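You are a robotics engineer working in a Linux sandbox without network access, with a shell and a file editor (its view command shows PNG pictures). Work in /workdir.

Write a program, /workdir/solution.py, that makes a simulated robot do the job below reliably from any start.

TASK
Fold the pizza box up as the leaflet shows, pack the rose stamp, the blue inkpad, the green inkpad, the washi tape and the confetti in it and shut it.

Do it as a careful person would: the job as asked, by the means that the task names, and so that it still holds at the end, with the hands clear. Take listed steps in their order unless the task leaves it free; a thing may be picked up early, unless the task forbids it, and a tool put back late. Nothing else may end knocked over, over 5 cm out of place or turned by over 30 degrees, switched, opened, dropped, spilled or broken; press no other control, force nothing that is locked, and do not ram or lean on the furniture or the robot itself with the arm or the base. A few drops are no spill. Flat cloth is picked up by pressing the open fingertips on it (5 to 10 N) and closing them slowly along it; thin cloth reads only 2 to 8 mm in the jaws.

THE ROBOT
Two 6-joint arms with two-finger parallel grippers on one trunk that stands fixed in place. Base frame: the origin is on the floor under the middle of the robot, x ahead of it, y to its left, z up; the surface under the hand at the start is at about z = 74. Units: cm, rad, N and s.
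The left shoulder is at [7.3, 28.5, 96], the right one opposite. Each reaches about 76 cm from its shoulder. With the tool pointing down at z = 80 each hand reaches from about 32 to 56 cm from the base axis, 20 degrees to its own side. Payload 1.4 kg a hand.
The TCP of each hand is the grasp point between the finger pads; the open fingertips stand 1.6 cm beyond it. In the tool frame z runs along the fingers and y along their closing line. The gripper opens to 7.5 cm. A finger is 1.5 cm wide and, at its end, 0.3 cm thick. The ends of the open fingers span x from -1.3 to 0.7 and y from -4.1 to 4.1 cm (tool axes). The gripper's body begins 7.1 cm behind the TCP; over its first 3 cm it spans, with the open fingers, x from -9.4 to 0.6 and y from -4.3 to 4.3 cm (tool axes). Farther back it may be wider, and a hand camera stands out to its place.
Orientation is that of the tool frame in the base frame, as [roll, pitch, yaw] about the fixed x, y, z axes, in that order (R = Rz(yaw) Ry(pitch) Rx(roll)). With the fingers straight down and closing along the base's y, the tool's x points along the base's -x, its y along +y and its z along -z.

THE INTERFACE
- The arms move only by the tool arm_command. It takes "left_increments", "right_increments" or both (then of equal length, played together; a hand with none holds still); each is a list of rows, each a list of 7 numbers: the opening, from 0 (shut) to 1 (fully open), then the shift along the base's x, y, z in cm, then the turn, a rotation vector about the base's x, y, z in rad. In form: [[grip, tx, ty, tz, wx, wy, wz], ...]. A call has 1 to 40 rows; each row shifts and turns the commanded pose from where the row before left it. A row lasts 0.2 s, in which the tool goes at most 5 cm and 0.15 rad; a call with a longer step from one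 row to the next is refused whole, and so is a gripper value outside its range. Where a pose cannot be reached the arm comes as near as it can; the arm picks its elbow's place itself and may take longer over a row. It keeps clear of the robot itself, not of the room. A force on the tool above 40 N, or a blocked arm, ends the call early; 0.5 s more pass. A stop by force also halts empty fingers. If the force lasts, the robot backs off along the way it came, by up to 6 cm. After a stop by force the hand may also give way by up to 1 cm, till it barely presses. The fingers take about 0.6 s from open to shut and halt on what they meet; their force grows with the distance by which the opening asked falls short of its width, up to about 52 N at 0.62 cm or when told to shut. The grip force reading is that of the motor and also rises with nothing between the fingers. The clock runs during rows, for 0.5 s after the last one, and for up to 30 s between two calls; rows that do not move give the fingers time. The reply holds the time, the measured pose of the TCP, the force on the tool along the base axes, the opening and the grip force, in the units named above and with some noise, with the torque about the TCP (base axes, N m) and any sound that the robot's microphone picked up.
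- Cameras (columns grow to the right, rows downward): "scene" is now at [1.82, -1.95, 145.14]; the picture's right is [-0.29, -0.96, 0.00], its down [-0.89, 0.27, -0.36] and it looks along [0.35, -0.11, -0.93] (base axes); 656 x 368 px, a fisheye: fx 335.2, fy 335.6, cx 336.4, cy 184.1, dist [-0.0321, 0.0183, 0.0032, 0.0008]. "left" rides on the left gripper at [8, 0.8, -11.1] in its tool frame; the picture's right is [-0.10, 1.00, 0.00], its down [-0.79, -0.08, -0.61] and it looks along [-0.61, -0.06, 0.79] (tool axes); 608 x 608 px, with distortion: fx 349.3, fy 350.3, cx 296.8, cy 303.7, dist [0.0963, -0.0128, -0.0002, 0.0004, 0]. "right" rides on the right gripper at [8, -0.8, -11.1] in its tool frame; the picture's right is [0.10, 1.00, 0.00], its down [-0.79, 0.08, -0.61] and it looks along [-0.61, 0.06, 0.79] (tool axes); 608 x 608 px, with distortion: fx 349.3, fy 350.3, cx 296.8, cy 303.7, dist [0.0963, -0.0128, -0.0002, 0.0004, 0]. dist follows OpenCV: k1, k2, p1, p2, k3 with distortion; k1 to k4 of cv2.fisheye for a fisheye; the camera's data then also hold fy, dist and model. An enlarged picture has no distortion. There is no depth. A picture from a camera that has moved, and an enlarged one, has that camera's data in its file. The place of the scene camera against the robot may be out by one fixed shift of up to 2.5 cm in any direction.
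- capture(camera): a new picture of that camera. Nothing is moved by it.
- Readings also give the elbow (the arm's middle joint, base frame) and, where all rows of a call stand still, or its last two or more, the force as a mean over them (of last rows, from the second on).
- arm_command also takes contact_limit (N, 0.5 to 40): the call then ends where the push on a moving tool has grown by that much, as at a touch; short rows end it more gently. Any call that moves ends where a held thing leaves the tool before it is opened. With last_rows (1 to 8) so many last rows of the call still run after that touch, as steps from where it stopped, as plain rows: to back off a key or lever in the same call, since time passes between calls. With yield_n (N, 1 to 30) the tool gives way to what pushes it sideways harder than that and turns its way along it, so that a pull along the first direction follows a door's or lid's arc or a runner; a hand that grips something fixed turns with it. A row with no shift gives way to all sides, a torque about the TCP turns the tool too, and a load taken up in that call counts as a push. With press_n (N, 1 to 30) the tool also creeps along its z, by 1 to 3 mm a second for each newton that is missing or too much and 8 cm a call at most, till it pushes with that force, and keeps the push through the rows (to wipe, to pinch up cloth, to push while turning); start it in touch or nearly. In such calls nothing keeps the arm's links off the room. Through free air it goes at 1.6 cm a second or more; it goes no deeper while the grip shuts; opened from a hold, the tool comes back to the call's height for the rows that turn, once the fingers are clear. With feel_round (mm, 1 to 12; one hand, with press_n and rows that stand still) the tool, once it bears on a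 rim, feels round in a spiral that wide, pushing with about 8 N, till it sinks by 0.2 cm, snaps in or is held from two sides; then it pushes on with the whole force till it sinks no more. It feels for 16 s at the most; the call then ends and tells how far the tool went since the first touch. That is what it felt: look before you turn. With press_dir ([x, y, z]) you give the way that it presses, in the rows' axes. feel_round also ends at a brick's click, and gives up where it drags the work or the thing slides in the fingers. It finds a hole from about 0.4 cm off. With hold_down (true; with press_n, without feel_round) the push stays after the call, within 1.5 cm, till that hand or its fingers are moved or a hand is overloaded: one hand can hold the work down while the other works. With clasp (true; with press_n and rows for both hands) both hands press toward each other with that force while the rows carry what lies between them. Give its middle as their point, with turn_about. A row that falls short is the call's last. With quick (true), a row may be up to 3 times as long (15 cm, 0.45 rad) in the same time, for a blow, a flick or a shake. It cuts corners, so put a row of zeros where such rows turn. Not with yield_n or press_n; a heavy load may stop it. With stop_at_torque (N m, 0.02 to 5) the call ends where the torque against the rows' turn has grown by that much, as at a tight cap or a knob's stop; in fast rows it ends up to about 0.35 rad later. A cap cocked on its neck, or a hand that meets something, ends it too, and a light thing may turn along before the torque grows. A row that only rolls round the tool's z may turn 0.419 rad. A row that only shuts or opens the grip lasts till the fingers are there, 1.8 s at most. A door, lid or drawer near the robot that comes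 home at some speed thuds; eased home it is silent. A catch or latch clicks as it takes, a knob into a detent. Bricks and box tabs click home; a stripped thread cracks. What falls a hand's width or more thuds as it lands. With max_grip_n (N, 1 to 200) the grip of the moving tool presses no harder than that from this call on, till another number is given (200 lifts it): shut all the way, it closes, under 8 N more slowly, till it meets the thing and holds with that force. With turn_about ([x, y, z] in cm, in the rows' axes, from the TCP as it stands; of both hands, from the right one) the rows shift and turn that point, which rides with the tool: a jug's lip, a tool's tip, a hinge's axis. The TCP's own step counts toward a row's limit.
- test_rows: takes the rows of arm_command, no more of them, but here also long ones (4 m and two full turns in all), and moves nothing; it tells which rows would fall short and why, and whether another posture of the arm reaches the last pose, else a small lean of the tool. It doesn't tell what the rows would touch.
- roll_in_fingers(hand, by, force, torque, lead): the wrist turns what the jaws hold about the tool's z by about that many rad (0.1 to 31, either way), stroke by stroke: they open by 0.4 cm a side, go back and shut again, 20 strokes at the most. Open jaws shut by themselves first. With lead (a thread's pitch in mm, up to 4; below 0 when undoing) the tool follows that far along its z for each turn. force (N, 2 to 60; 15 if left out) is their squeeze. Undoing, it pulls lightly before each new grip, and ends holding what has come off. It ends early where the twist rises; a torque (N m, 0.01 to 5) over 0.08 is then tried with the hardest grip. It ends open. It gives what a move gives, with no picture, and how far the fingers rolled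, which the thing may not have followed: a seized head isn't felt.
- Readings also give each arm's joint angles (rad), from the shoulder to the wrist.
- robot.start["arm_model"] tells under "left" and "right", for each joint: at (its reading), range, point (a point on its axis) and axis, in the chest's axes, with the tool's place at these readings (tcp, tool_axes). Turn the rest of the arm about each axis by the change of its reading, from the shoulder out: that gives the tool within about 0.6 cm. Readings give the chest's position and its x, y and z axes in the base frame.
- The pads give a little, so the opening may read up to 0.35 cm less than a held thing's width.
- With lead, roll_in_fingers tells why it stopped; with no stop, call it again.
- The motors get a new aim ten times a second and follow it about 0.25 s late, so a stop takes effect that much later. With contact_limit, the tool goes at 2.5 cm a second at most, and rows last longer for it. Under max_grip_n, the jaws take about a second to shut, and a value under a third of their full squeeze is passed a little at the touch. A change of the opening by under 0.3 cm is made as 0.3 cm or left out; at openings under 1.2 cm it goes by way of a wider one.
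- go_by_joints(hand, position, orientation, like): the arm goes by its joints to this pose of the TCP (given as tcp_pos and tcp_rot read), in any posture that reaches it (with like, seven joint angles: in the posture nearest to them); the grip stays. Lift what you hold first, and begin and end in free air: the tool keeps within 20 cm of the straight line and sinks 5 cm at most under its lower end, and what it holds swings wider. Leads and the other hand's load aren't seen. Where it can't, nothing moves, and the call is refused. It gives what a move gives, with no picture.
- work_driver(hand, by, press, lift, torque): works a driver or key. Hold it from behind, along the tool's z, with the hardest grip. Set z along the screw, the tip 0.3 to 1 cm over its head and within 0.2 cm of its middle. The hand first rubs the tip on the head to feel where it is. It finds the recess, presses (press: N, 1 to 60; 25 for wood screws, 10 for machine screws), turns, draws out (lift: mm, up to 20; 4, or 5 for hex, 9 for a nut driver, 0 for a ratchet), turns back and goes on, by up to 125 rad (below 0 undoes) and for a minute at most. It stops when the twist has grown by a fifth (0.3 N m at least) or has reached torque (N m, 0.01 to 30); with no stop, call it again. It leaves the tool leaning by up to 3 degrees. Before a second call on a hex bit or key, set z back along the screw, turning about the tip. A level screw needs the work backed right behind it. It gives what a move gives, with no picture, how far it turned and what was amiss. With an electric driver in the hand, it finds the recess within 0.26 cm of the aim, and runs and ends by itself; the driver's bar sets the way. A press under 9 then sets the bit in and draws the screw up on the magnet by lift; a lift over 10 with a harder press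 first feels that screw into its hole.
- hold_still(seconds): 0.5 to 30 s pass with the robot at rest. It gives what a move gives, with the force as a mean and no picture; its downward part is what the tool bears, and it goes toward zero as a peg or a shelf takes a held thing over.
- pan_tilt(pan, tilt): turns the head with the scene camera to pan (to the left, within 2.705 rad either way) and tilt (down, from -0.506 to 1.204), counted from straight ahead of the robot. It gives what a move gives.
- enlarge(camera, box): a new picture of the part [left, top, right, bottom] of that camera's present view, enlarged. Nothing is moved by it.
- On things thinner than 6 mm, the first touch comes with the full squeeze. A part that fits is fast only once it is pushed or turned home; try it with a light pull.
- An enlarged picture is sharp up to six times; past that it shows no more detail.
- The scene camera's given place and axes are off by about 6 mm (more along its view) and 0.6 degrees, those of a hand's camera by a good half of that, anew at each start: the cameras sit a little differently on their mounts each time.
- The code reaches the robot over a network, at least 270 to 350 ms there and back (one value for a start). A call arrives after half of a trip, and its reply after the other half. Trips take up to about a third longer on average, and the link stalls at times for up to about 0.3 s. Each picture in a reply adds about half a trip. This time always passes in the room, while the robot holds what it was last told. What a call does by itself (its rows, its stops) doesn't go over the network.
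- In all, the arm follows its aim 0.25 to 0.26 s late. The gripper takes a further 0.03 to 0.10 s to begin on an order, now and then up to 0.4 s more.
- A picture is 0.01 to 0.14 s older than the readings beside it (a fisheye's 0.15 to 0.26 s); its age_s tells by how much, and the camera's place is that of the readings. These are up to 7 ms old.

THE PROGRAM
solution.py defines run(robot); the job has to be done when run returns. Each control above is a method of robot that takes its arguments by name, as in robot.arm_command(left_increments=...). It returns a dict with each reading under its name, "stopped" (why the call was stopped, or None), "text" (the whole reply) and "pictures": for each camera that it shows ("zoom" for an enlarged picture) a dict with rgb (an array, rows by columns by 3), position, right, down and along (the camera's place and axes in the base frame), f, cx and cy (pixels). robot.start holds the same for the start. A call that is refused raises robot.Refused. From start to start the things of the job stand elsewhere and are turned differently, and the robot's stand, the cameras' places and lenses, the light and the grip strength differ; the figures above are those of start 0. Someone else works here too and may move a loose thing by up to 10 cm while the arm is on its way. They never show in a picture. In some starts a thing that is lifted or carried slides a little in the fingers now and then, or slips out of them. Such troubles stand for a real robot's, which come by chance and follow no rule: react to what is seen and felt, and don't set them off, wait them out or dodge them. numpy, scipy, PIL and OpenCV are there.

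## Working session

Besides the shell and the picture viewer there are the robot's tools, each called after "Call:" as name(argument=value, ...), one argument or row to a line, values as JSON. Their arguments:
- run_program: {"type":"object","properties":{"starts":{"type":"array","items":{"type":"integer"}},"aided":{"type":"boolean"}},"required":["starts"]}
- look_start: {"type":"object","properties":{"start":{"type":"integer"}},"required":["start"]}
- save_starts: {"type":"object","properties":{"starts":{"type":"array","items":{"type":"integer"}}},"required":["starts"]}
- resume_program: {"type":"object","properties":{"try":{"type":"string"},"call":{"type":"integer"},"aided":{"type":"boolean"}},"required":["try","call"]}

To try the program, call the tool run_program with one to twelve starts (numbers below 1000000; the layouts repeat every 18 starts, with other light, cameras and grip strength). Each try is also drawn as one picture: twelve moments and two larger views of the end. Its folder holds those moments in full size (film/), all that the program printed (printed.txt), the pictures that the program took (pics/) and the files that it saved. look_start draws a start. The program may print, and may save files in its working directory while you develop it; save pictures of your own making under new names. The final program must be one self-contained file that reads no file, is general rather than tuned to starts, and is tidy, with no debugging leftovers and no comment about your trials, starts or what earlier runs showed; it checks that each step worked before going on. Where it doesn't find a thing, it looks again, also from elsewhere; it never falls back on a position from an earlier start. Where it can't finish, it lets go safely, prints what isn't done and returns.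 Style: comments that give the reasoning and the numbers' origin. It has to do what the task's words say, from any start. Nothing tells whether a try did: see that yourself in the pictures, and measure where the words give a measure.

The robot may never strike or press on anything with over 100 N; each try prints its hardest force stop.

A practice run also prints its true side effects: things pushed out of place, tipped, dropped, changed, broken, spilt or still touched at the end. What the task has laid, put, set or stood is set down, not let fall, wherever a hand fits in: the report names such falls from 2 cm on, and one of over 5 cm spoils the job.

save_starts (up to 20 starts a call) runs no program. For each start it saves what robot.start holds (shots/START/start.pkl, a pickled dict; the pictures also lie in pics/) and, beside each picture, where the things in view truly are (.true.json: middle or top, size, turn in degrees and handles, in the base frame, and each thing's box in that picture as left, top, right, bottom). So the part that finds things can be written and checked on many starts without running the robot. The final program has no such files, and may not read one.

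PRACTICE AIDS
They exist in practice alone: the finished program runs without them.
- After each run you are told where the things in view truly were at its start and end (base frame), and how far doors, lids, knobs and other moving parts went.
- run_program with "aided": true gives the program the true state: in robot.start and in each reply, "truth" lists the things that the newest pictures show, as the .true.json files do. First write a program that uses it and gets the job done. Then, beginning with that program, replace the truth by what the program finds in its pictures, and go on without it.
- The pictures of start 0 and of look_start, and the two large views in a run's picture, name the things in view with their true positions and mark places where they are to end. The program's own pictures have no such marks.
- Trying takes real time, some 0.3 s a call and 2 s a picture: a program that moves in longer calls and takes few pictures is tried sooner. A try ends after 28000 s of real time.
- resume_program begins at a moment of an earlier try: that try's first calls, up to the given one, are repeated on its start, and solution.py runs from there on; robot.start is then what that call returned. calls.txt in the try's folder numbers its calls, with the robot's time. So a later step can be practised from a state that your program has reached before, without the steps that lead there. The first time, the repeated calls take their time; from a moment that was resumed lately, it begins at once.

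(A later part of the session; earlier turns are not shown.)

```bash
cd /workdir && cat src/a_base.py src/b_box.py
```

```text
import math
from collections import namedtuple
from functools import lru_cache

import cv2
import numpy as np
from scipy import ndimage
from scipy.spatial import ConvexHull, cKDTree
from scipy.spatial.transform import Rotation

UP = np.array([0.0, 0.0, 1.0])
HANDS = ("left", "right")
TABLE = 74.0
OPEN = 7.5  # the jaws' full opening
TIP = 1.6  # from the TCP to the fingers' ends


class Trouble(Exception):
    """A step did not go as planned; the caller backs off, looks and tries again."""


class GiveUp(Exception):
    """A step has used up its tries."""


# ---------------------------------------------------------------- geometry

def unit(v):
    v = np.asarray(v, float)
    return v / np.maximum(np.linalg.norm(v, axis=-1, keepdims=True), 1e-12)


def cross(a, b):
    return np.array([a[1] * b[2] - a[2] * b[1], a[2] * b[0] - a[0] * b[2], a[0] * b[1] - a[1] * b[0]])


def dots(a, b):
    return (a * b).sum(-1)


def sin(degrees):
    return math.sin(math.radians(degrees))


def cos(degrees):
    return math.cos(math.radians(degrees))


def turn(vector):
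    """Rotation matrix of a rotation vector."""
    return cv2.Rodrigues(np.asarray(vector, float))[0]


def turn_of(matrix):
    """Rotation vector of a rotation matrix."""
    return Rotation.from_matrix(matrix).as_rotvec()


def angle_about(axis, a, b):
    """The angle (rad) about an axis that takes direction a to direction b."""
    return math.atan2(axis @ cross(a, b), a @ b - (axis @ a) * (axis @ b))


def axes(z, x):
    """Tool axes with the fingers along z and the camera side as near to x as can be."""
    z = unit(z)
    x = unit(np.asarray(x, float) - z * np.dot(x, z))
    return np.column_stack([x, cross(z, x), z])


def corners(xs, ys, zs):
    return np.array([(x, y, z) for x in xs for y in ys for z in zs], float)


def hand_parts(gap):
    """Convex parts of a hand in tool axes, from the fingers' ends: two fingers, housing, wrist, camera.

    The sizes are those of the robot's description; the fingers' taper (2.6 cm thick and 7.5 cm
    deep at their root, straight on the camera's side) is as the hand cameras show it."""
    parts = [np.vstack([corners((-0.7, 0.5), (s * gap / 2, s * (gap / 2 + 0.3)), (0,)),
                        corners((-6.8, 0.7), (s * gap / 2, s * (gap / 2 + 2.6)), (-7.9,))]) for s in (-1, 1)]
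    half = max(4.6, gap / 2 + 2.6)
    return parts + [corners((-9.4, 1.0), (-half, half), (-7.9, -12.0)), corners((-8.0, -0.5), (-3.5, 3.5), (-12.0, -23.0)),
                    corners((1.0, 10.5), (-2.2, 2.2), (-11.5, -15.5))]


@lru_cache(maxsize=None)
def hand_faces(gap):
    return [ConvexHull(part).equations for part in hand_parts(gap)]


def clearance(tip, R, gap, points):
    """About how far a hand is from the nearest of these points; negative if one is inside it."""
    local = (points - tip) @ R
    return min((local @ faces[:, :3].T + faces[:, 3]).max(1).min() for faces in hand_faces(round(gap * 2) / 2))


def hand_points(tip, R, gap):
    """Points on a hand's parts: their corners and the thirds between them."""
    return tip + np.vstack([((2 * part[:, None] + part) / 3).reshape(-1, 3) for part in hand_parts(gap)]) @ R.T


class Chain:
    """Kinematics of one arm, from robot.start["arm_model"], for the point between the fingers' ends."""

    # Link masses (kg) of a light arm of this size; they only shape the sag that Belief learns.
    MASS = np.array([0.15, 1.24, 0.85, 0.46, 0.35, 0.55])

    def __init__(self, start, hand):
        model = start["arm_model"][hand]
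        used = [i for i, (low, high) in enumerate(model["range"]) if high > low]
        chest, chest_axes = np.array(start["chest position"], float), np.array(start["chest axes"], float)
        self.at = np.array(model["at"])[used]
        self.low, self.high = np.array(model["range"])[used].T
        self.points = np.array(model["point"])[used] @ chest_axes + chest
        self.dirs = unit(np.array(model["axis"])[used] @ chest_axes)
        u, _, vt = np.linalg.svd((np.array(model["tool_axes"]) @ chest_axes).T)
        self.tool = u @ vt
        self.tip = np.array(model["tcp"]) @ chest_axes + chest + TIP * self.tool[:, 2]
        p, a = self.points, self.dirs
        self.wrist = p[5] + a[5] * ((p[4] - p[5]) @ a[5])  # where the last two axes meet
        self.upper, self.fore = p[2] - p[1], p[3] - p[2]
        self.bend = angle_about(a[2], self.upper, self.fore)
        self.handed = np.sign(a[4] @ cross(a[3], a[5]))
        self.low[2] = self.at[2] - self.bend + 0.15  # short of the stretched elbow, which is singular

    def forward(self, q):
        """The tip, the tool axes, and each joint's point and axis at the joint angles q."""
        R, t = np.eye(3), np.zeros(3)
        points, dirs = np.empty((6, 3)), np.empty((6, 3))
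        for i in range(6):
            points[i], dirs[i] = R @ self.points[i] + t, R @ self.dirs[i]
            step = turn(dirs[i] * (q[i] - self.at[i]))
            R, t = step @ R, step @ (t - points[i]) + points[i]
        return R @ self.tip + t, R @ self.tool, points, dirs

    def inverse(self, tip, R):
        """Joint angles (elbow up) for a pose; they lie beyond the ranges where it can't be reached.

        The wrist lies in the plane of the three pitch joints, which fixes the first joint; the
        tool's axis then fixes the wrist's joints, and the law of cosines the elbow."""
        p, a = self.points, self.dirs
        change = R @ self.tool.T
        wrist = tip + change @ (self.wrist - self.tip)
        swing = angle_about(a[0], self.wrist - p[0], wrist - p[0])
        back = turn(-swing * a[0])
        wrist, change = p[0] + back @ (wrist - p[0]), back @ change
        roll_axis = change @ a[5]
        pitch = angle_about(a[3], a[4], self.handed * cross(a[3], roll_axis))
        pitched = turn(pitch * a[3])
        yaw = angle_about(a[4], a[5], pitched.T @ roll_axis)
        x = self.tool[:, 0]
        roll = angle_about(a[5], x, turn(-yaw * a[4]) @ pitched.T @ change @ x)
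        span = wrist + pitched @ (p[3] - self.wrist) - p[1]
        upper, fore = self.upper @ self.upper, self.fore @ self.fore
        cosine = (span @ span - upper - fore) / (2 * math.sqrt(upper * fore))
        elbow = (math.acos(max(cosine, -1)) if cosine < 1 else 1 - cosine) - self.bend
        shoulder = angle_about(a[1], self.upper + turn(elbow * a[2]) @ self.fore, span)
        q = self.at + [swing, shoulder, elbow, pitch - shoulder - elbow, yaw, roll]
        middle = (self.low + self.high) / 2
        return middle + (q - middle + math.pi) % (2 * math.pi) - math.pi

    def room(self, q):
        """How far (rad) the nearest joint is from the end of its range; negative beyond it."""
        return float(np.minimum(q - self.low, self.high - q).min())

    def weight(self, q):
        """The torque (N m) of the arm's own weight on each joint."""
        _, R, p, a = self.forward(q)
        middles = np.vstack([p[0], (p[1:5] + p[2:6]) / 2, p[5] + 3 * R[:, 2]])
        return np.array([a[i] @ cross(self.MASS[i:] @ (middles[i:] - p[i]), -0.0981 * UP) for i in range(6)])


# ---------------------------------------------------------------- the blank

# The blank, in its own frame: u across (right side at +u), v from the front wall toward the lid,
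# origin under the middle of the bottom. Each panel: parent, a point on its crease, the crease's
# axis (a positive angle folds it up and in) and its outline as it lies flat.
CARD = 0.16


def _both(half):
    return half + [(-u, v) for u, v in reversed(half)]


def _panels():
    panels = {
        "bottom": (None, None, None, _both([(8.13, -7.06), (8.13, 7.06)])),
        "front": ("bottom", (0, -7.06), (-1, 0), _both([(8.2, -12.3), (8.2, -7.06)])),
        "top": ("front", (0, -12.23), (-1, 0), _both([(7.9, -12.81), (7.9, -12.23)])),
        "inner": ("top", (0, -12.81), (-1, 0), _both(
            [(2.7, -17.9), (2.95, -18.17), (6.05, -18.17), (6.3, -17.9), (7.6, -17.9), (7.88, -12.81)])),
        "back": ("bottom", (0, 7.06), (1, 0), _both([(8.15, 7.06), (8.15, 12.3)])),
        "lid": ("back", (0, 12.2), (1, 0), _both([(7.78, 12.2), (7.78, 25.5)])),
        "flap": ("lid", (0, 25.4), (1, 0), _both([(7.3, 25.4), (6.1, 29.95)])),
    }
    for s, name in ((-1, "L"), (1, "R")):
        def mirrored(points):
            return [(s * u, v) for u, v in points][::s]
        panels["side" + name] = ("bottom", (s * 8.13, 0), (0, -s), mirrored(
            [(8.13, -6.88), (13.3, -6.88), (13.3, 6.88), (8.13, 6.88)]))
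        ear = [(8.4, 6.78), (13.15, 6.78), (13.15, 10.75), (12.15, 12.75), (8.4, 12.75)]
        panels["earB" + name] = ("side" + name, (0, 6.78), (1, 0), mirrored(ear))
        panels["earF" + name] = ("side" + name, (0, -6.78), (-1, 0), mirrored([(u, -v) for u, v in ear[::-1]]))
        panels["wing" + name] = ("lid", (s * 7.66, 0), (0, -s), mirrored(
            [(7.66, 12.85), (8.55, 13.0), (9.45, 13.55), (10.35, 14.5), (11.25, 15.85), (12.15, 17.6),
             (12.15, 23.3), (7.66, 25.0)]))
    return panels


PANELS = _panels()
NAMES = list(PANELS)
INDEX = {name: k for k, name in enumerate(NAMES)}
OUTLINES = [np.array(PANELS[name][3], np.float32) for name in NAMES]


def _carried():
    """CARRIED[k, j]: panel k turns with the crease of panel j."""
    carried = np.zeros((len(NAMES), len(NAMES)))
    for k, name in enumerate(NAMES[1:], 1):
        carried[k] = carried[INDEX[PANELS[name][0]]]
        carried[k, k] = 1
    return carried


def _sides(outline):
    """Each side of an anticlockwise outline: its start, its run and its outward direction."""
    run = np.roll(outline, -1, 0) - outline
    return outline, run, unit(run[:, ::-1] * (1, -1))


def _rim(step=0.5):
    """Points along all outlines: panel, place, outward direction, and whether the edge is a cut one."""
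    rim = []
    for k, name in enumerate(NAMES):
        kin = [OUTLINES[INDEX[n]] for n in NAMES if PANELS[n][0] == name or n == PANELS[name][0]]
        for start, run, out in zip(*_sides(OUTLINES[k])):
            count = int(np.linalg.norm(run) / step)
            for point in start + run * (np.arange(count)[:, None] + 0.5) / max(count, 1):
                cut = all(cv2.pointPolygonTest(o, tuple(point + 0.1 * out), False) < 0 for o in kin)
                rim.append((k, [*point, CARD / 2], [*out, 0.0], cut))
    return [np.array(column) for column in zip(*rim)]


CARRIED = _carried()
HULLS = [_sides(cv2.convexHull(outline)[:, 0]) for outline in OUTLINES]
RIM_PANEL, RIM_POINT, RIM_OUT, RIM_CUT = _rim()
PIVOTS = np.array([[*(PANELS[name][1] or (0, 0)), CARD / 2] for name in NAMES])
CREASES = np.array([[*(PANELS[name][2] or (0, 0)), 0.0] for name in NAMES])


class Shape:
    """The blank at a place (x, y, yaw in rad) with its creases at given angles (degrees, as NAMES).

    R[k] and t[k] take the flat points of panel k to the base frame."""

    def __init__(self, place, angles):
        self.R, self.t = np.empty((len(NAMES), 3, 3)), np.empty((len(NAMES), 3))
        self.R[0], self.t[0] = turn(place[2] * UP), (place[0], place[1], TABLE)
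        for k, name in enumerate(NAMES[1:], 1):
            parent = INDEX[PANELS[name][0]]
            fold = turn(math.radians(angles[k]) * CREASES[k])
            self.R[k] = self.R[parent] @ fold
            self.t[k] = self.R[parent] @ (PIVOTS[k] - fold @ PIVOTS[k]) + self.t[parent]

    def outline(self, k):
        return np.c_[OUTLINES[k], np.full(len(OUTLINES[k]), CARD / 2)] @ self.R[k].T + self.t[k]

    def rim(self):
        """The rim's points, with their outward directions and their panels' normals."""
        R = self.R[RIM_PANEL]
        return (np.einsum("nij,nj->ni", R, RIM_POINT) + self.t[RIM_PANEL],
                np.einsum("nij,nj->ni", R, RIM_OUT), R[:, :, 2])

    def points(self):
        """Points all over the card: the rim, and the rim drawn in toward each panel's middle."""
        rim = self.rim()[0]
        middles = np.array([self.outline(k).mean(0) for k in range(len(NAMES))])[RIM_PANEL]
        return np.vstack([rim[::2], ((rim + middles) / 2)[::4]])

    def hits(self, eye, points):
        """For each line of sight and panel, how far behind the point it meets that panel (inf: nowhere)."""
        rays = points - eye
        length = np.linalg.norm(rays, axis=1)
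        behind = np.full((len(points), len(NAMES)), np.inf)
        for k, (start, _, out) in enumerate(HULLS):
            origin, local = (eye - self.t[k]) @ self.R[k], rays @ self.R[k]
            share = (CARD / 2 - origin[2]) / np.where(np.abs(local[:, 2]) < 1e-6, 1e-6, local[:, 2])
            spot = origin[:2] + share[:, None] * local[:, :2]
            inside = (share > 0) & (spot @ out.T <= dots(start, out)).all(1)
            behind[inside, k] = ((share - 1) * length)[inside]
        return behind
```

```bash
cd /workdir && cat src/c_vision.py src/d_belief.py
```

```text
# ---------------------------------------------------------------- pictures

class View:
    """A picture with its camera; R's columns are the picture's right, down and along."""

    def __init__(self, picture):
        self.rgb = picture["rgb"]
        self.p = np.array(picture["position"], float)
        u, _, vt = np.linalg.svd(np.column_stack([picture[k] for k in ("right", "down", "along")]))
        self.R = u @ vt
        self.f = np.array([picture["f"], picture.get("fy", picture["f"])], float)
        self.c = np.array([picture["cx"], picture["cy"]], float)
        self.model, self.dist = picture.get("model"), picture.get("dist")
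        self.size = np.array(self.rgb.shape[1::-1])
        self.hidden = np.zeros(self.rgb.shape[:2], np.uint8)  # where the robot is in the way

    def project(self, points):
        X, Y, Z = np.moveaxis((np.asarray(points, float) - self.p) @ self.R, -1, 0)
        if self.model == "fisheye":
            r = np.maximum(np.hypot(X, Y), 1e-9)
            t = np.arctan2(r, Z)
            k = self.dist
            scale = t * (1 + k[0] * t**2 + k[1] * t**4 + k[2] * t**6 + k[3] * t**8) / r
            x, y = X * scale, Y * scale
        else:
            Z = np.maximum(Z, 0.3)
            x, y = X / Z, Y / Z
            if self.model == "radial":
                k1, k2, p1, p2, k3 = self.dist
                r2 = np.minimum(x * x + y * y, 2.0)  # the polynomial holds only within the picture
                s = 1 + k1 * r2 + k2 * r2**2 + k3 * r2**3
                x, y = (x * s + 2 * p1 * x * y + p2 * (r2 + 2 * x * x),
                        y * s + p1 * (r2 + 2 * y * y) + 2 * p2 * x * y)
        return np.stack([x, y], -1) * self.f + self.c

    def hide(self, points, margin):
        """Mark the convex part with these corners, and a margin in pixels, as hidden."""
        points = points[(points - self.p) @ self.R[:, 2] > 1.5]
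        if len(points) > 2:
            hull = cv2.convexHull(np.clip(self.project(points), -3000, 3000).astype(np.int32))
            cv2.fillPoly(self.hidden, [hull], 1)
            cv2.polylines(self.hidden, [hull], True, 1, 2 * margin)

    def shows(self, pixels):
        """Which of these pixels lie in the picture, and clear of the robot."""
        inside = ((pixels > 4) & (pixels < self.size - 5)).all(-1)
        x, y = np.moveaxis(np.clip(pixels, 0, self.size - 1).astype(int), -1, 0)
        return inside & (self.hidden[y, x] == 0)


def redness(rgb):
    """0.45 to 0.65 on the card in light or shade, under 0.15 on its cut edges and on all else nearby."""
    return (rgb[..., 0] - rgb[..., 1]) / (rgb[..., 0] + rgb[..., 1] + 12)


class Edges:
    """The steps in a picture that have red card on their redder side, filed by place and direction."""

    TURNED = 45.0  # a step turned by one rad is as unlike as one that lies this many pixels away
    KIND = 10.0  # and so much for card against card in place of card against something else

    def __init__(self, view):
        rgb = cv2.GaussianBlur(view.rgb.astype(np.float32), (0, 0), 1.1)
        excess = rgb[..., 0] - rgb[..., 1]
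        level = (cv2.dilate(excess, np.ones((7, 7))).clip(0) + 40) / 150  # steps in the shade count as much
        gx, gy = (cv2.Sobel(excess, cv2.CV_32F, *order) / level for order in ((1, 0), (0, 1)))
        y, x = np.nonzero(cv2.Canny(gx.astype(np.int16), gy.astype(np.int16), 20, 36, L2gradient=True))
        down = -unit(np.c_[gx[y, x], gy[y, x]])
        place = np.c_[x, y].astype(float)
        red = redness(rgb)
        inner, outer = (ndimage.map_coordinates(red, (place + s * down).T[::-1], order=1, mode="nearest")
                        for s in (-2.5, 2.5))
        keep = (inner > 0.27) & view.shows(place)
        self.place, self.down = place[keep], down[keep]
        contrast = np.clip(1.3 * (1 - outer[keep] / inner[keep]), 0, 1)
        self.tree = cKDTree(np.c_[self.place, self.TURNED * self.down, self.KIND * contrast])

    def match(self, pixels, normals, contrast):
        """For each expected step, the offset to the likest one seen and how unlike it is otherwise."""
        if len(self.place) == 0 or len(pixels) == 0:
            return np.zeros(len(pixels)), np.full(len(pixels), 1e3)
        far, k = self.tree.query(np.c_[pixels, self.TURNED * normals, self.KIND * contrast])
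        either = np.flatnonzero(contrast == 0)  # between two faces of card either one may be the brighter
        far2, k2 = self.tree.query(np.c_[pixels, -self.TURNED * normals, contrast][either])
        better = far2 < far[either]
        far[either[better]], k[either[better]] = far2[better], k2[better]
        offset = dots(self.place[k] - pixels, normals)
        return offset, np.sqrt(np.maximum(far**2 - offset**2, 0))


def expected_edges(shape, view):
    """The steps that a shape should show: panel, point, direction across (away from the red), contrast.

    A face's outline shows against the room, against its own pale cut edge, or by a change of
    shade against another panel. A cut edge's far border shows where card lies behind it."""
    point, out, normal = shape.rim()
    ray = unit(point - view.p)
    facing = -dots(normal, ray)
    strip = RIM_CUT & (-dots(out, ray) > 0.3)
    near = np.sign(facing)[:, None] * normal
    across = unit(np.cross(np.cross(normal, out), ray))
    across *= np.sign(dots(across, np.where(strip[:, None], -near, out)))[:, None]
    seen = view.shows(view.project(point)) & (ray @ view.R[:, 2] > 0.3)
    first, second = np.flatnonzero(seen & (strip | (np.abs(facing) > 0.12))), np.flatnonzero(seen & strip)
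    both, sign = np.r_[first, second], np.r_[np.ones(len(first)), -np.ones(len(second))][:, None]
    point, across = point[both] + sign * near[both] * CARD / 2, sign * across[both]
    panel, strip, rows = RIM_PANEL[both], strip[both], np.arange(len(both))

    inner, outer = shape.hits(view.p, point - 0.2 * across), shape.hits(view.p, point + 0.25 * across)
    outer[rows, panel] = np.inf
    inner_gap, outer_gap = inner.min(1), outer.min(1)
    red_inside = np.isfinite(inner_gap) & ((inner.argmin(1) == panel) | (strip & (inner_gap > -0.3)))
    other = shape.R[outer.argmin(1), :, 2]
    shaded = (outer_gap > -0.8) & ((np.abs(dots(other, normal[both])) < 0.8) | (outer_gap > 1.5))
    bare = np.isinf(outer_gap)
    keep = red_inside & (bare | np.where(strip, outer_gap > 0.6, shaded))
    contrast = np.where(bare, 1.0, np.where(strip, 0.7, 0.0))
    along = np.cross(normal, out)[both]
    return panel[keep], point[keep], across[keep], along[keep], contrast[keep]


Match = namedtuple("Match", "offset unlike weight slopes panel")


def match_shape(shape, view, edges):
    """Lay a shape over a picture. For each expected step: the offset to the one seen and its
    unlikeness (cm), a weight, and how the step moves with a shift and a turn (rad) of the whole
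    and with each crease (degrees)."""
    panel, point, across, along, contrast = expected_edges(shape, view)
    pixels = view.project(point)
    spread = np.stack([(view.project(point + 0.01 * e) - pixels) * 100 for e in np.eye(3)], -1)
    run, step = np.einsum("nij,nj->ni", spread, along), np.einsum("nij,nj->ni", spread, across)
    normals = unit(run[:, ::-1] * (1, -1))
    normals *= np.sign(dots(normals, step))[:, None]
    scale = np.maximum(dots(normals, step), 1e-3)  # pixels a cm
    offset, unlike = edges.match(pixels, normals, contrast)
    slope = np.einsum("ni,nij->nj", normals, spread) / scale[:, None]
    pivots = np.einsum("kij,kj->ki", shape.R, PIVOTS) + shape.t
    creases = np.einsum("kij,kj->ki", shape.R, CREASES)
    moment = np.cross(point, slope)
    by_crease = (moment @ creases.T + slope @ np.cross(pivots, creases).T) * CARRIED[panel] * math.pi / 180
    weight = np.minimum(np.linalg.norm(run, axis=1) / scale, 1) * np.where(contrast > 0, 1, 0.4)
    slopes = np.c_[slope, np.cross(point - shape.t[0], slope), by_crease]
    return Match(offset / scale, np.maximum(unlike - 9, 0) / scale, weight, slopes, panel)


def finger_end(view, guess):
    """The pixel of a finger's end near a guess, or None unless it stands dark against a light ground."""
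    x, y = np.round(guess).astype(int) - (30, 30)
    light = cv2.GaussianBlur(view.rgb[y:y + 75, x:x + 61].max(2).astype(np.float32), (0, 0), 0.7)
    light = cv2.resize(light, None, fx=4, fy=4, interpolation=cv2.INTER_LINEAR)
    finger, ground = np.percentile(light[-60:], 20), np.percentile(light[:120], 15)
    if ground < finger + 35:
        return None
    labels, _ = ndimage.label(light < (finger + ground) / 2)
    dark = labels == np.bincount(labels[-1], minlength=2)[1:].argmax() + 1
    top = dark.any(1).argmax()
    if top == 0 or not 20 < dark[top + 16].sum() < 56:  # 4 pixels down it is about 9 wide
        return None
    return np.array([x + np.nonzero(dark[top:top + 16])[1].mean() / 4, y + top / 4]) - 0.375


CELL = 0.4  # cm a pixel of the map of the table
MAP_X, MAP_Y = np.arange(8, 84, CELL), np.arange(-60, 80, CELL)


def cells(points):
    """Column and row of the map for places on the table."""
    return (np.asarray(points)[..., 1::-1] - (MAP_Y[0], MAP_X[0])) / CELL


def from_above(view, height=0.0):
    """The picture laid flat on a level at this height over the table, and where it shows anything."""
    pixels = view.project(np.stack(np.broadcast_arrays(MAP_X[:, None], MAP_Y, TABLE + height), -1))
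    flat = cv2.remap(view.rgb, pixels.astype(np.float32), None, cv2.INTER_LINEAR)
    return flat.astype(np.float32), view.shows(pixels)


def search_box(view, place, angles, yaws):
    """The place where the box's silhouette covers most red and has least of it round it."""
    flat, shown = from_above(view)
    reach = int(40 / CELL)
    red = np.pad(np.where(redness(flat) > 0.28, 1, -1) * shown, reach).astype(np.float32)
    best = -np.inf, None
    for yaw in yaws:
        shape = Shape((place[0], place[1], yaw), angles)
        stamp = np.zeros((2 * reach + 1,) * 2, np.float32)
        for k in range(len(NAMES)):
            rays = shape.outline(k) - view.p
            shadow = view.p + rays * (TABLE - view.p[2]) / rays[:, 2:]
            cv2.fillPoly(stamp, [np.round(cells(shadow) - cells(place) + reach).astype(np.int32)], 1)
        stamp = 2 * stamp - cv2.dilate(stamp, np.ones((9, 9)))
        score = cv2.matchTemplate(red, stamp, cv2.TM_CCORR)
        row, column = np.unravel_index(score.argmax(), score.shape)
        best = max(best, (score.max(), (MAP_X[row], MAP_Y[column], yaw)), key=lambda found: found[0])
    return best[1]


# ---------------------------------------------------------------- what is where

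class Belief:
    """The box's place and angles, and the errors of the arms and cameras, as one Kalman filter.

    The readings are degrees off, and differently so in each posture. But a picture of the box
    tells where the hand is against the box, which is what a fold needs. So each joint gets an
    error of five terms (constant, linear, square, sag, and one that holds only near the posture
    of the last picture), and each picture corrects these along with the box."""

    MIDDLE = np.array([0.0, 0.8, 1.3, 0.8, 1.57, 0.0])  # a usual working posture
    SAG = np.radians([0.03, 0.03, 0.03, 0.6, 0.6, 0.6])  # rad a N m
    LOCAL = np.radians([0.25, 0.2, 0.3, 0.4, 0.4, 0.4])
    PLACE, SCENE = np.arange(3), np.arange(3, 9)
    JOINTS = {"left": np.arange(9, 39).reshape(6, 5), "right": np.arange(45, 75).reshape(6, 5)}
    MOUNT = {"left": np.arange(39, 45), "right": np.arange(75, 81)}

    def __init__(self, chains):
        self.chains = chains
        self.x = np.zeros(81)
        spread = np.zeros(81)
        spread[self.SCENE] = [1.5] * 3 + [0.012] * 3  # the stated errors of the cameras
        for hand in HANDS:
            spread[self.JOINTS[hand]] = np.c_[np.full(6, 0.04), np.full(6, 0.02), np.full(6, 0.005), self.SAG, self.LOCAL]
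            spread[self.MOUNT[hand]] = [0.3] * 3 + [0.007] * 3
            self.x[self.JOINTS[hand][:, 3]] = self.SAG
        self.P = np.diag(spread**2)
        self.last_posture = {hand: self.MIDDLE for hand in HANDS}
        self.angles, self.doubt = np.zeros(len(NAMES)), np.full(len(NAMES), 0.3)

    @property
    def place(self):
        return self.x[self.PLACE]

    def shape(self):
        return Shape(self.place, self.angles)

    def angle(self, name):
        return self.angles[INDEX[name]]

    def expect(self, name, angle, doubt):
        self.angles[INDEX[name]], self.doubt[INDEX[name]] = angle, doubt

    def loosen(self, shift, degrees):
        """The box may have slid and turned by about so much."""
        self.P[self.PLACE, self.PLACE] += np.array([shift, shift, math.radians(degrees)]) ** 2

    def terms(self, hand, q):
        off = q - self.MIDDLE
        near = math.exp(-np.sum((q - self.last_posture[hand]) ** 2 * (4, 4, 2, 0.5, 0.5, 0.1)))
        return np.c_[np.ones(6), off, off**2, self.chains[hand].weight(q), np.full(6, near)]

    def joint_error(self, hand, q):
        return dots(self.terms(hand, q), self.x[self.JOINTS[hand]])

    def arm(self, hand, q):
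        """Chain.forward for where the arm truly is when it reads q."""
        return self.chains[hand].forward(q + self.joint_error(hand, q))

    def put_box(self, place):
        """Forget where the box was; it is now about here."""
        self.x[self.PLACE] = place
        self.P[self.PLACE] = self.P[:, self.PLACE] = 0
        self.loosen(1.5, 4)

    def see_fingers(self, view, hand, posture):
        """Find how a hand's camera truly sits from where the open fingers' ends show. False if they don't."""
        tip, R, _, _ = self.chains[hand].forward(posture.q)
        ends = tip + corners((0.5,), (-posture.gap / 2 - 0.22, posture.gap / 2 + 0.22), (0,)) @ R.T
        mount = self.MOUNT[hand]

        def pixels(error):
            return view.project(view.p + (ends - view.p - R @ error[:3]) @ turn(R @ error[3:]))

        guess = pixels(self.x[mount])
        found = [finger_end(view, pixel) for pixel in guess]
        if any(pixel is None for pixel in found) or np.abs(found - guess).max() > 25:
            return False
        H = np.zeros((4, len(self.x)))
        H[:, mount] = np.column_stack([(pixels(self.x[mount] + 1e-3 * e) - guess).ravel() * 1e3 for e in np.eye(6)])
        gain = self.P @ H.T @ np.linalg.inv(H @ self.P @ H.T + np.eye(4))
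        self.x += gain @ (found - guess).ravel()
        self.P -= gain @ H @ self.P
        return True

    def camera(self, view, camera, postures):
        """Put a view's camera where it is believed to be and mark what the robot hides in it.

        Returns a function that places the camera for any state, and the matrix by which errors
        of the state show as a shift and turn of the box in this picture."""
        middle = np.array([*self.place[:2], TABLE])
        H = np.zeros((6, len(self.x)))
        H[[0, 1, 5], self.PLACE] = 1
        if camera == "scene":
            mount, p0, R0, frame = self.SCENE, view.p, view.R, np.eye(3)

            def put(x):
                view.p, view.R = p0 + x[mount[:3]], turn(x[mount[3:]]) @ R0
        else:
            q, chain, joints, mount = postures[camera].q, self.chains[camera], self.JOINTS[camera], self.MOUNT[camera]
            near, local = self.terms(camera, q)[0, 4], joints[:, 4]
            self.x[local] *= near  # the local term fades as the posture changes
            self.P[local] *= near
            self.P[:, local] *= near
            self.P[local, local] += (1.05 - near**2) * self.LOCAL**2
            self.last_posture[camera] = q
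            terms = self.terms(camera, q)
            tip, frame, points, dirs = chain.forward(q)
            p0, R0 = frame.T @ (view.p - tip), frame.T @ view.R
            H[:, joints] = -np.vstack([np.cross(dirs, middle - points).T, dirs.T])[:, :, None] * terms

            def put(x):
                tip, R, _, _ = chain.forward(q + dots(terms, x[joints]))
                view.p, view.R = tip + R @ (p0 + x[mount[:3]]), R @ turn(x[mount[3:]]) @ R0
        put(self.x)
        H[:3, mount[:3]] = -frame
        H[:, mount[3:]] = -np.vstack([np.cross(frame.T, middle - view.p).T, frame])

        for hand, posture in postures.items():
            tip, R, points, _ = self.arm(hand, posture.q)
            parts = hand_parts(posture.gap)
            for part in parts[:3] if hand == camera else parts:
                view.hide(tip + part @ R.T, 8)
            if hand != camera:
                ball = corners(*[(-3.2, 3.2)] * 3)
                for a, b in zip(points[1:5], points[2:]):
                    view.hide(np.vstack([a + ball, b + ball]), 4)
        return put, H

    def see(self, view, camera, postures):
        """Fit the box to a picture and take that in. False, with nothing changed, if it doesn't fit."""
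        put, H = self.camera(view, camera, postures)
        edges = Edges(view)
        S = H @ self.P @ H.T
        spread = self.P @ H.T @ np.linalg.inv(S)  # the likeliest change of state for a shift and turn
        prior = np.diag(np.r_[np.zeros(6), self.doubt**-2])
        prior[:6, :6] = np.linalg.inv(S)

        def overlay(z):
            x = self.x + spread @ z[:6]
            put(x)
            return match_shape(Shape(x[self.PLACE], self.angles + z[6:]), view, edges)

        def settle(z, reaches):
            """Gauss-Newton steps in which edges farther off than the reach (cm) count less and less."""
            for reach in reaches:
                m = overlay(z)
                # Neighbouring points share their errors, so each counts as if good to 2 mm only.
                w = m.weight / (1 + (m.offset**2 + m.unlike**2) / reach**2) ** 2 / max(0.2, reach) ** 2
                told = m.slopes.T @ (w[:, None] * m.slopes)
                z = z + np.linalg.solve(told + prior, m.slopes.T @ (w * m.offset) - prior @ z)
            m = overlay(z)
            found = np.exp(-(m.offset**2 + m.unlike**2) / 0.17**2)
            return m.weight @ (found - 0.35) - z @ prior @ z / 2, z, told, m.weight @ found, m.weight.sum()

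        def best_of(fits):
            return max(fits, key=lambda fit: fit[0])

        coarse, fine = (1.5, 1.0, 0.7, 0.5, 0.35), (0.3, 0.2, 0.15, 0.12)
        zero = np.zeros(len(prior))
        best = best_of([settle(zero, coarse + fine), settle(zero, (0.5,) + fine)])
        for k in np.argsort(-self.doubt)[:np.sum(self.doubt > 4.5)]:
            # A crease that may be far from its expected angle is tried at many, 8 degrees apart.
            count = int(2.5 * self.doubt[k] / 8)
            starts = np.tile(best[1], (2 * count + 1, 1))
            starts[:, 6 + k] = 8 * np.arange(-count, count + 1)
            other = best_of([settle(z, (0.5, 0.3)) for z in starts if -6 < self.angles[k] + z[6 + k] < 185])
            best = best_of([best, settle(other[1], fine)])
        _, z, told, found, expected = best
        self.fit = found, expected
        if found < 15 or found < 0.55 * expected:
            put(self.x)
            return False
        after = np.linalg.inv(told + prior)
        self.x += spread @ z[:6]
        self.P -= spread @ (S - after[:6, :6]) @ spread.T
        self.angles = self.angles + z[6:]
        self.doubt = np.sqrt(np.diag(after)[6:])
        put(self.x)
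        return True
```

```bash
cd /workdir && cat src/e_arms.py src/f_eyes.py devlib.py lib.py
```

```text
# ---------------------------------------------------------------- moving the arms

# Where the middle of the fingers' ends is to be, with the force (N) and moment (N cm) to give there.
Pose = namedtuple("Pose", "tip R gap force moment", defaults=(np.zeros(3), np.zeros(3)))
Posture = namedtuple("Posture", "q gap")

# The robot's own platform ends 16 cm ahead, 12 to 15 cm over the table; the arms stand on it.
BODY = np.vstack([corners((8, 12, 16), np.arange(-42, 43, 2), (86, 89)),
                  corners((6, 11), (-35, -30, -25, 25, 30, 35), (92, 96, 100))])


def raised(pose, height):
    """The same pose, higher up and with no push."""
    return Pose(pose.tip + height * UP, pose.R, pose.gap)


def other(hand):
    return HANDS[1 - HANDS.index(hand)]


class Arms:
    """Moves the hands to true poses. The joints are springs, so a push is asked for by aiming past it."""

    STIFFNESS = np.array([80.0, 80.0, 80.0, 10.0, 10.0, 10.0])  # N m a rad, from pressing on the table
    FRICTION = np.array([2.3, 6.0, 3.5, 4.0, 4.0, 4.5]) * 1e-3  # rad that each joint trails its aim

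    def __init__(self, robot):
        self.robot = robot
        self.chains = {hand: Chain(robot.start, hand) for hand in HANDS}
        self.belief = Belief(self.chains)
        self.heard = ""
        self.posture = {}
        self.read(robot.start)
        self.gap = {hand: min(OPEN, self.posture[hand].gap) for hand in HANDS}
        self.bias = {hand: np.zeros(6) for hand in HANDS}
        self.aim, self.sent, self.slip = {}, {}, {}
        self.start_over()

    def read(self, reply):
        self.reply = reply
        for hand in HANDS:
            R = Rotation.from_euler("xyz", reply[hand + "_tcp_rot"]).as_matrix()
            q = self.chains[hand].inverse(np.array(reply[hand + "_tcp_pos"]) + TIP * R[:, 2], R)
            self.posture[hand] = Posture(q, reply[hand + "_finger_gap"])
        self.heard += "".join(line for line in reply["text"].splitlines() if line.startswith("heard"))

    def start_over(self):
        """At the start and after a stop, the commanded pose is the measured one."""
        for hand in HANDS:
            self.aim[hand] = self.sent[hand] = self.posture[hand].q
            self.slip[hand] = np.zeros(6)

    def pose(self, hand):
        tip, R, _, _ = self.belief.arm(hand, self.posture[hand].q)
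        return Pose(tip, R, self.gap[hand])

    def trim(self, hand):
        """With the hand at rest in free air, take out part of its lag; all of it, if that is no mere friction."""
        lag = self.aim[hand] - self.posture[hand].q
        self.bias[hand] = self.bias[hand] + np.where(np.abs(lag) > 0.025, 0.8, 0.3) * lag

    def joints(self, hand, pose):
        """The joint angles to aim at for a true pose and push."""
        chain = self.chains[hand]
        true = chain.inverse(pose.tip, pose.R)
        q = true - self.belief.joint_error(hand, true - self.belief.joint_error(hand, true))
        _, _, points, dirs = chain.forward(true)
        torque = (np.cross(dirs, pose.tip - points) @ pose.force + dirs @ pose.moment) / 100
        return q + torque * (1 / self.STIFFNESS + Belief.SAG)

    def ease(self, hand, poses):
        """How comfortably the hand takes all these poses: the least room (rad) in a joint's range,
        with 10 cm between the hand and the robot's body counting as one rad."""
        least = np.inf
        for pose in poses:
            least = min(least, self.chains[hand].room(self.joints(hand, pose)),
                        (clearance(pose.tip, pose.R, pose.gap, BODY) - 1) / 10)
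            if least < -0.3:
                break
        return least

    def choose(self, hand, options, poses_for, enough=0.08):
        """The first option whose poses the hand takes with ease, or else the one that comes nearest."""
        tried = []
        for option in options:
            tried.append((self.ease(hand, poses_for(option)), option))
            if tried[-1][0] > enough:
                break
        return max(tried, key=lambda pair: pair[0])[1]

    def between(self, hand, q0, q1, step):
        """Postures from q0 to q1 that keep a row to this many cm and under the 0.15 rad allowed."""
        count = 1
        while True:
            qs = q0 + (q1 - q0) * np.linspace(0, 1, count + 1)[:, None]
            poses = [self.chains[hand].forward(q)[:2] for q in qs]
            worst = max(max(np.linalg.norm(b[0] - a[0]) / step, np.linalg.norm(turn_of(b[1] @ a[1].T)) / 0.125)
                        for a, b in zip(poses, poses[1:]))
            if worst <= 1:
                return qs[1:]
            count = max(count + 1, int(count * worst))

    def track(self, hand, poses, step, start=None):
        """Postures, one a row, through these poses. A pose a little out of reach is come near to."""
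        chain = self.chains[hand]
        track = [start or Posture(self.aim[hand], self.gap[hand])]
        for pose in poses:
            q = self.joints(hand, pose)
            if chain.room(q) < -0.15:
                raise Trouble(f"the {hand} hand can't reach {np.round(pose.tip, 1)}")
            qs = self.between(hand, track[-1].q, np.clip(q, chain.low + 0.03, chain.high - 0.03), step)
            track += map(Posture, qs, np.linspace(track[-1].gap, pose.gap, len(qs) + 1)[1:])
        return track[1:]

    def play(self, tracks, hold=0, squeeze=None):
        """Run one track a hand, then stand for some rows. Each joint is aimed ahead by its friction."""
        count = max(map(len, tracks.values())) + hold
        rows = {hand: [] for hand in tracks}
        for hand, track in tracks.items():
            chain = self.chains[hand]
            tip, R, _, _ = chain.forward(self.sent[hand])
            for q, gap in track + track[-1:] * (count - len(track)):
                self.slip[hand] = np.clip(self.slip[hand] + (q - self.aim[hand]) / 0.005, -1, 1)
                ahead = q + self.slip[hand] * self.FRICTION
                sent = np.clip(ahead + self.bias[hand], chain.low + 0.01, chain.high - 0.01)
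                tip1, R1, _, _ = chain.forward(sent)
                shift, spin = tip1 - tip - TIP * (R1[:, 2] - R[:, 2]), turn_of(R1 @ R.T)
                share = 1 / max(1, np.linalg.norm(shift) / 4.9, np.linalg.norm(spin) / 0.148)
                if share < 1:  # a new trim can make a row too long; the next row catches up
                    sent = self.sent[hand] + 0.97 * share * (sent - self.sent[hand])
                    tip1, R1, _, _ = chain.forward(sent)
                    shift, spin = tip1 - tip - TIP * (R1[:, 2] - R[:, 2]), turn_of(R1 @ R.T)
                rows[hand].append([float(x) for x in (np.clip(gap / OPEN, 0, 1), *shift, *spin)])
                self.aim[hand], self.sent[hand], self.gap[hand], tip, R = q, sent, gap, tip1, R1
        options = {} if squeeze is None else {"max_grip_n": squeeze}
        for i in range(0, count, 40):
            try:
                self.read(self.robot.arm_command(**{h + "_increments": r[i:i + 40] for h, r in rows.items()}, **options))
                stop = self.reply["stopped"] or ("out of reach" if "out of reach" in self.reply["text"] else None)
            except self.robot.Refused as refusal:
                stop = refusal
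            if stop:
                self.start_over()
                raise Trouble(f"stopped: {stop}")

    def move(self, hand, *poses, step=4.0, hold=0, squeeze=None):
        self.play({hand: self.track(hand, poses, step)}, hold, squeeze)

    def grip(self, hand, gap, squeeze, hold=4):
        """Work the jaws alone; they take about a second under a set squeeze."""
        self.play({hand: [Posture(self.aim[hand], gap)]}, hold, squeeze)
        return self.posture[hand].gap

    def route(self, hand, goal, things):
        """A track to a pose that keeps clear of these points, the table, the body and the other hand.

        It is the straight one in the joints if that will do, else one that rises or draws back
        first and comes down or in at the end. Nearness at either end can't be helped."""
        here = self.pose(hand)
        partner = self.pose(other(hand))
        points = np.vstack([things, BODY, hand_points(*partner[:3])])

        def space(tip, R, gap):
            return min(clearance(tip, R, gap, points), hand_points(tip, R, gap)[:, 2].min() - TABLE)

        def ways(pose):
            return [[]] + [[Pose(pose.tip + length * way, pose.R, pose.gap)] for length in (4, 8, 13)
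                           for way in (UP, -pose.R[:, 2])]

        ends = [(pose.tip, space(*pose[:3])) for pose in (here, goal)]
        vias = [a + b for a in ways(here) for b in ways(goal)]
        vias.sort(key=lambda via: sum(np.linalg.norm(b.tip - a.tip) for a, b in zip([here] + via, via + [goal])))
        home = self.lookout(hand, here.gap)
        vias += [a + [home] + b for a in ways(here)[3:] for b in ways(goal)[3:]]
        best = -np.inf, None
        for via in vias:
            if via and self.ease(hand, via) < 0:
                continue
            track = self.track(hand, via + [goal], 4.2)
            margin = np.inf
            for q, gap in track:
                tip, R, _, _ = self.belief.arm(hand, q)
                wanted = min(2.0, *(near - 0.3 + 0.15 * np.linalg.norm(tip - end) for end, near in ends))
                margin = min(margin, space(tip, R, gap) - wanted)
                if margin < best[0]:
                    break
            best = max(best, (margin, track), key=lambda pair: pair[0])
            if margin >= 0:
                break
        return best[1]

    @staticmethod
    def lookout(hand, gap):
        """A pose high up in front of the arm, from which everything else can be reached."""
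        s = 1 if hand == "left" else -1
        return Pose(np.array([34.0, 26.0 * s, 99.0]), axes((0.35, 0, -1), (-1, 0, 0)), gap)

    @staticmethod
    def parking(hand):
        """A pose out to the side, where the arm hides nothing of the work from the head's camera."""
        s = 1 if hand == "left" else -1
        return Pose(np.array([24.0, 50.0 * s, 98.0]), axes((0.15, 0.15 * s, -1), (-0.7, -0.7 * s, 0)), OPEN)


# ---------------------------------------------------------------- looking

class Eyes(Arms):
    """Takes pictures and keeps the belief in step with them."""

    def __init__(self, robot):
        super().__init__(robot)
        self.fingers_seen = dict.fromkeys(HANDS, 0)
        self.clutter = np.empty((0, 3))  # points on the tray and what lies on the table
        self.head = None  # the head's camera, as a view of the whole table

    def things(self):
        return np.vstack([self.belief.shape().points(), self.clutter])

    def travel(self, hand, pose, squeeze=None):
        self.play({hand: self.route(hand, pose, self.things())}, squeeze=squeeze)

    def park(self, *hands):
        self.play({hand: self.route(hand, self.parking(hand), self.things()) for hand in hands}, squeeze=40)

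    def picture(self, camera):
        view = View(self.robot.capture(camera=camera)["pictures"][camera])
        if camera in HANDS and self.fingers_seen[camera] < 3 and self.posture[camera].gap > 7:
            self.fingers_seen[camera] += self.belief.see_fingers(view, camera, self.posture[camera])
        return view

    def close_up(self, points):
        """An enlarged picture of these points from the head's camera."""
        pixels = self.head.project(points)
        low, high = np.maximum(pixels.min(0) - 15, 0), np.minimum(pixels.max(0) + 15, self.head.size - 1)
        if (high - low).min() < 20:
            raise Trouble("that lies outside the head camera's view")
        return View(self.robot.enlarge(camera="scene", box=[int(x) for x in (*low, *high)])["pictures"]["zoom"])

    def overview(self):
        """The whole table from the head."""
        self.head = self.picture("scene")
        self.belief.camera(self.head, "scene", self.posture)
        return self.head

    def see_from_head(self):
        return self.belief.see(self.close_up(self.belief.shape().points()), "scene", self.posture)

    def find_box(self, swing=50):
        """Search the whole table for the box, turned by up to so many degrees from what is believed."""
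        belief = self.belief
        yaws = belief.place[2] + np.radians(np.arange(-swing, swing + 1, 5))
        before = belief.x.copy(), belief.P.copy()
        belief.put_box(search_box(self.overview(), belief.place, belief.angles, yaws))
        if self.see_from_head():
            belief.x[2] = (belief.x[2] + math.pi) % (2 * math.pi) - math.pi
            return True
        belief.x, belief.P = before
        return False


import pickle,time,sys,glob
np.set_printoptions(precision=2,suppress=True,linewidth=200)
TN={'left side':'sideL','right side':'sideR','left front ear':'earFL','right front ear':'earFR','left back ear':'earBL','right back ear':'earBR','front wall':'front','wall top':'top','inner wall':'inner','back wall':'back','lid':'lid','lid flap':'flap','left lid wing':'wingL','right lid wing':'wingR'}
def truth(r): return {t['name'].replace('pizza box ',''):t for t in r.get('truth',[])}
def tangles(r): return {TN[n]:t['now'] for n,t in truth(r).items() if n in TN}
def tplace(r):
    b=truth(r).get('pizza box'); return None if b is None else np.array([*b['centre'][:2],np.radians(b['yaw'])])
def overlay(view,shape,edges=True):
    im=np.ascontiguousarray(view.rgb[:,:,::-1]).copy(); im[view.hidden>0]//=2
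    e=Edges(view)
    if edges: im[e.place[:,1].astype(int),e.place[:,0].astype(int)]=(255,120,0)
    panel,point,across,along,contrast=expected_edges(shape,view)
    for q,c in zip(view.project(point),contrast): cv2.circle(im,tuple((q*16).astype(int).tolist()),26,(0,255,0) if c==1 else (0,255,255) if c>0 else (255,255,255),-1,cv2.LINE_AA,4)
    return im
def sheet(ims,cols=3,size=608,out='w/m.png'):
    ims=[cv2.resize(i,None,fx=size/max(i.shape[:2]),fy=size/max(i.shape[:2]),interpolation=cv2.INTER_AREA) for i in ims]
    H=max(i.shape[0] for i in ims);W=max(i.shape[1] for i in ims); cols=min(cols,len(ims)); M=np.zeros((-(-len(ims)//cols)*H,cols*W,3),np.uint8)
    for k,i in enumerate(ims): M[k//cols*H:k//cols*H+i.shape[0],k%cols*W:k%cols*W+i.shape[1]]=i
    cv2.imwrite(out,M)
def label(im,t): cv2.putText(im,t,(4,im.shape[0]-8),0,.6,(0,255,255),2); return im
import glob as _g
for _f in sorted(_g.glob('/workdir/src/*.py'))+['/workdir/devlib.py']: exec(compile(open(_f).read(),_f,'exec'))
```

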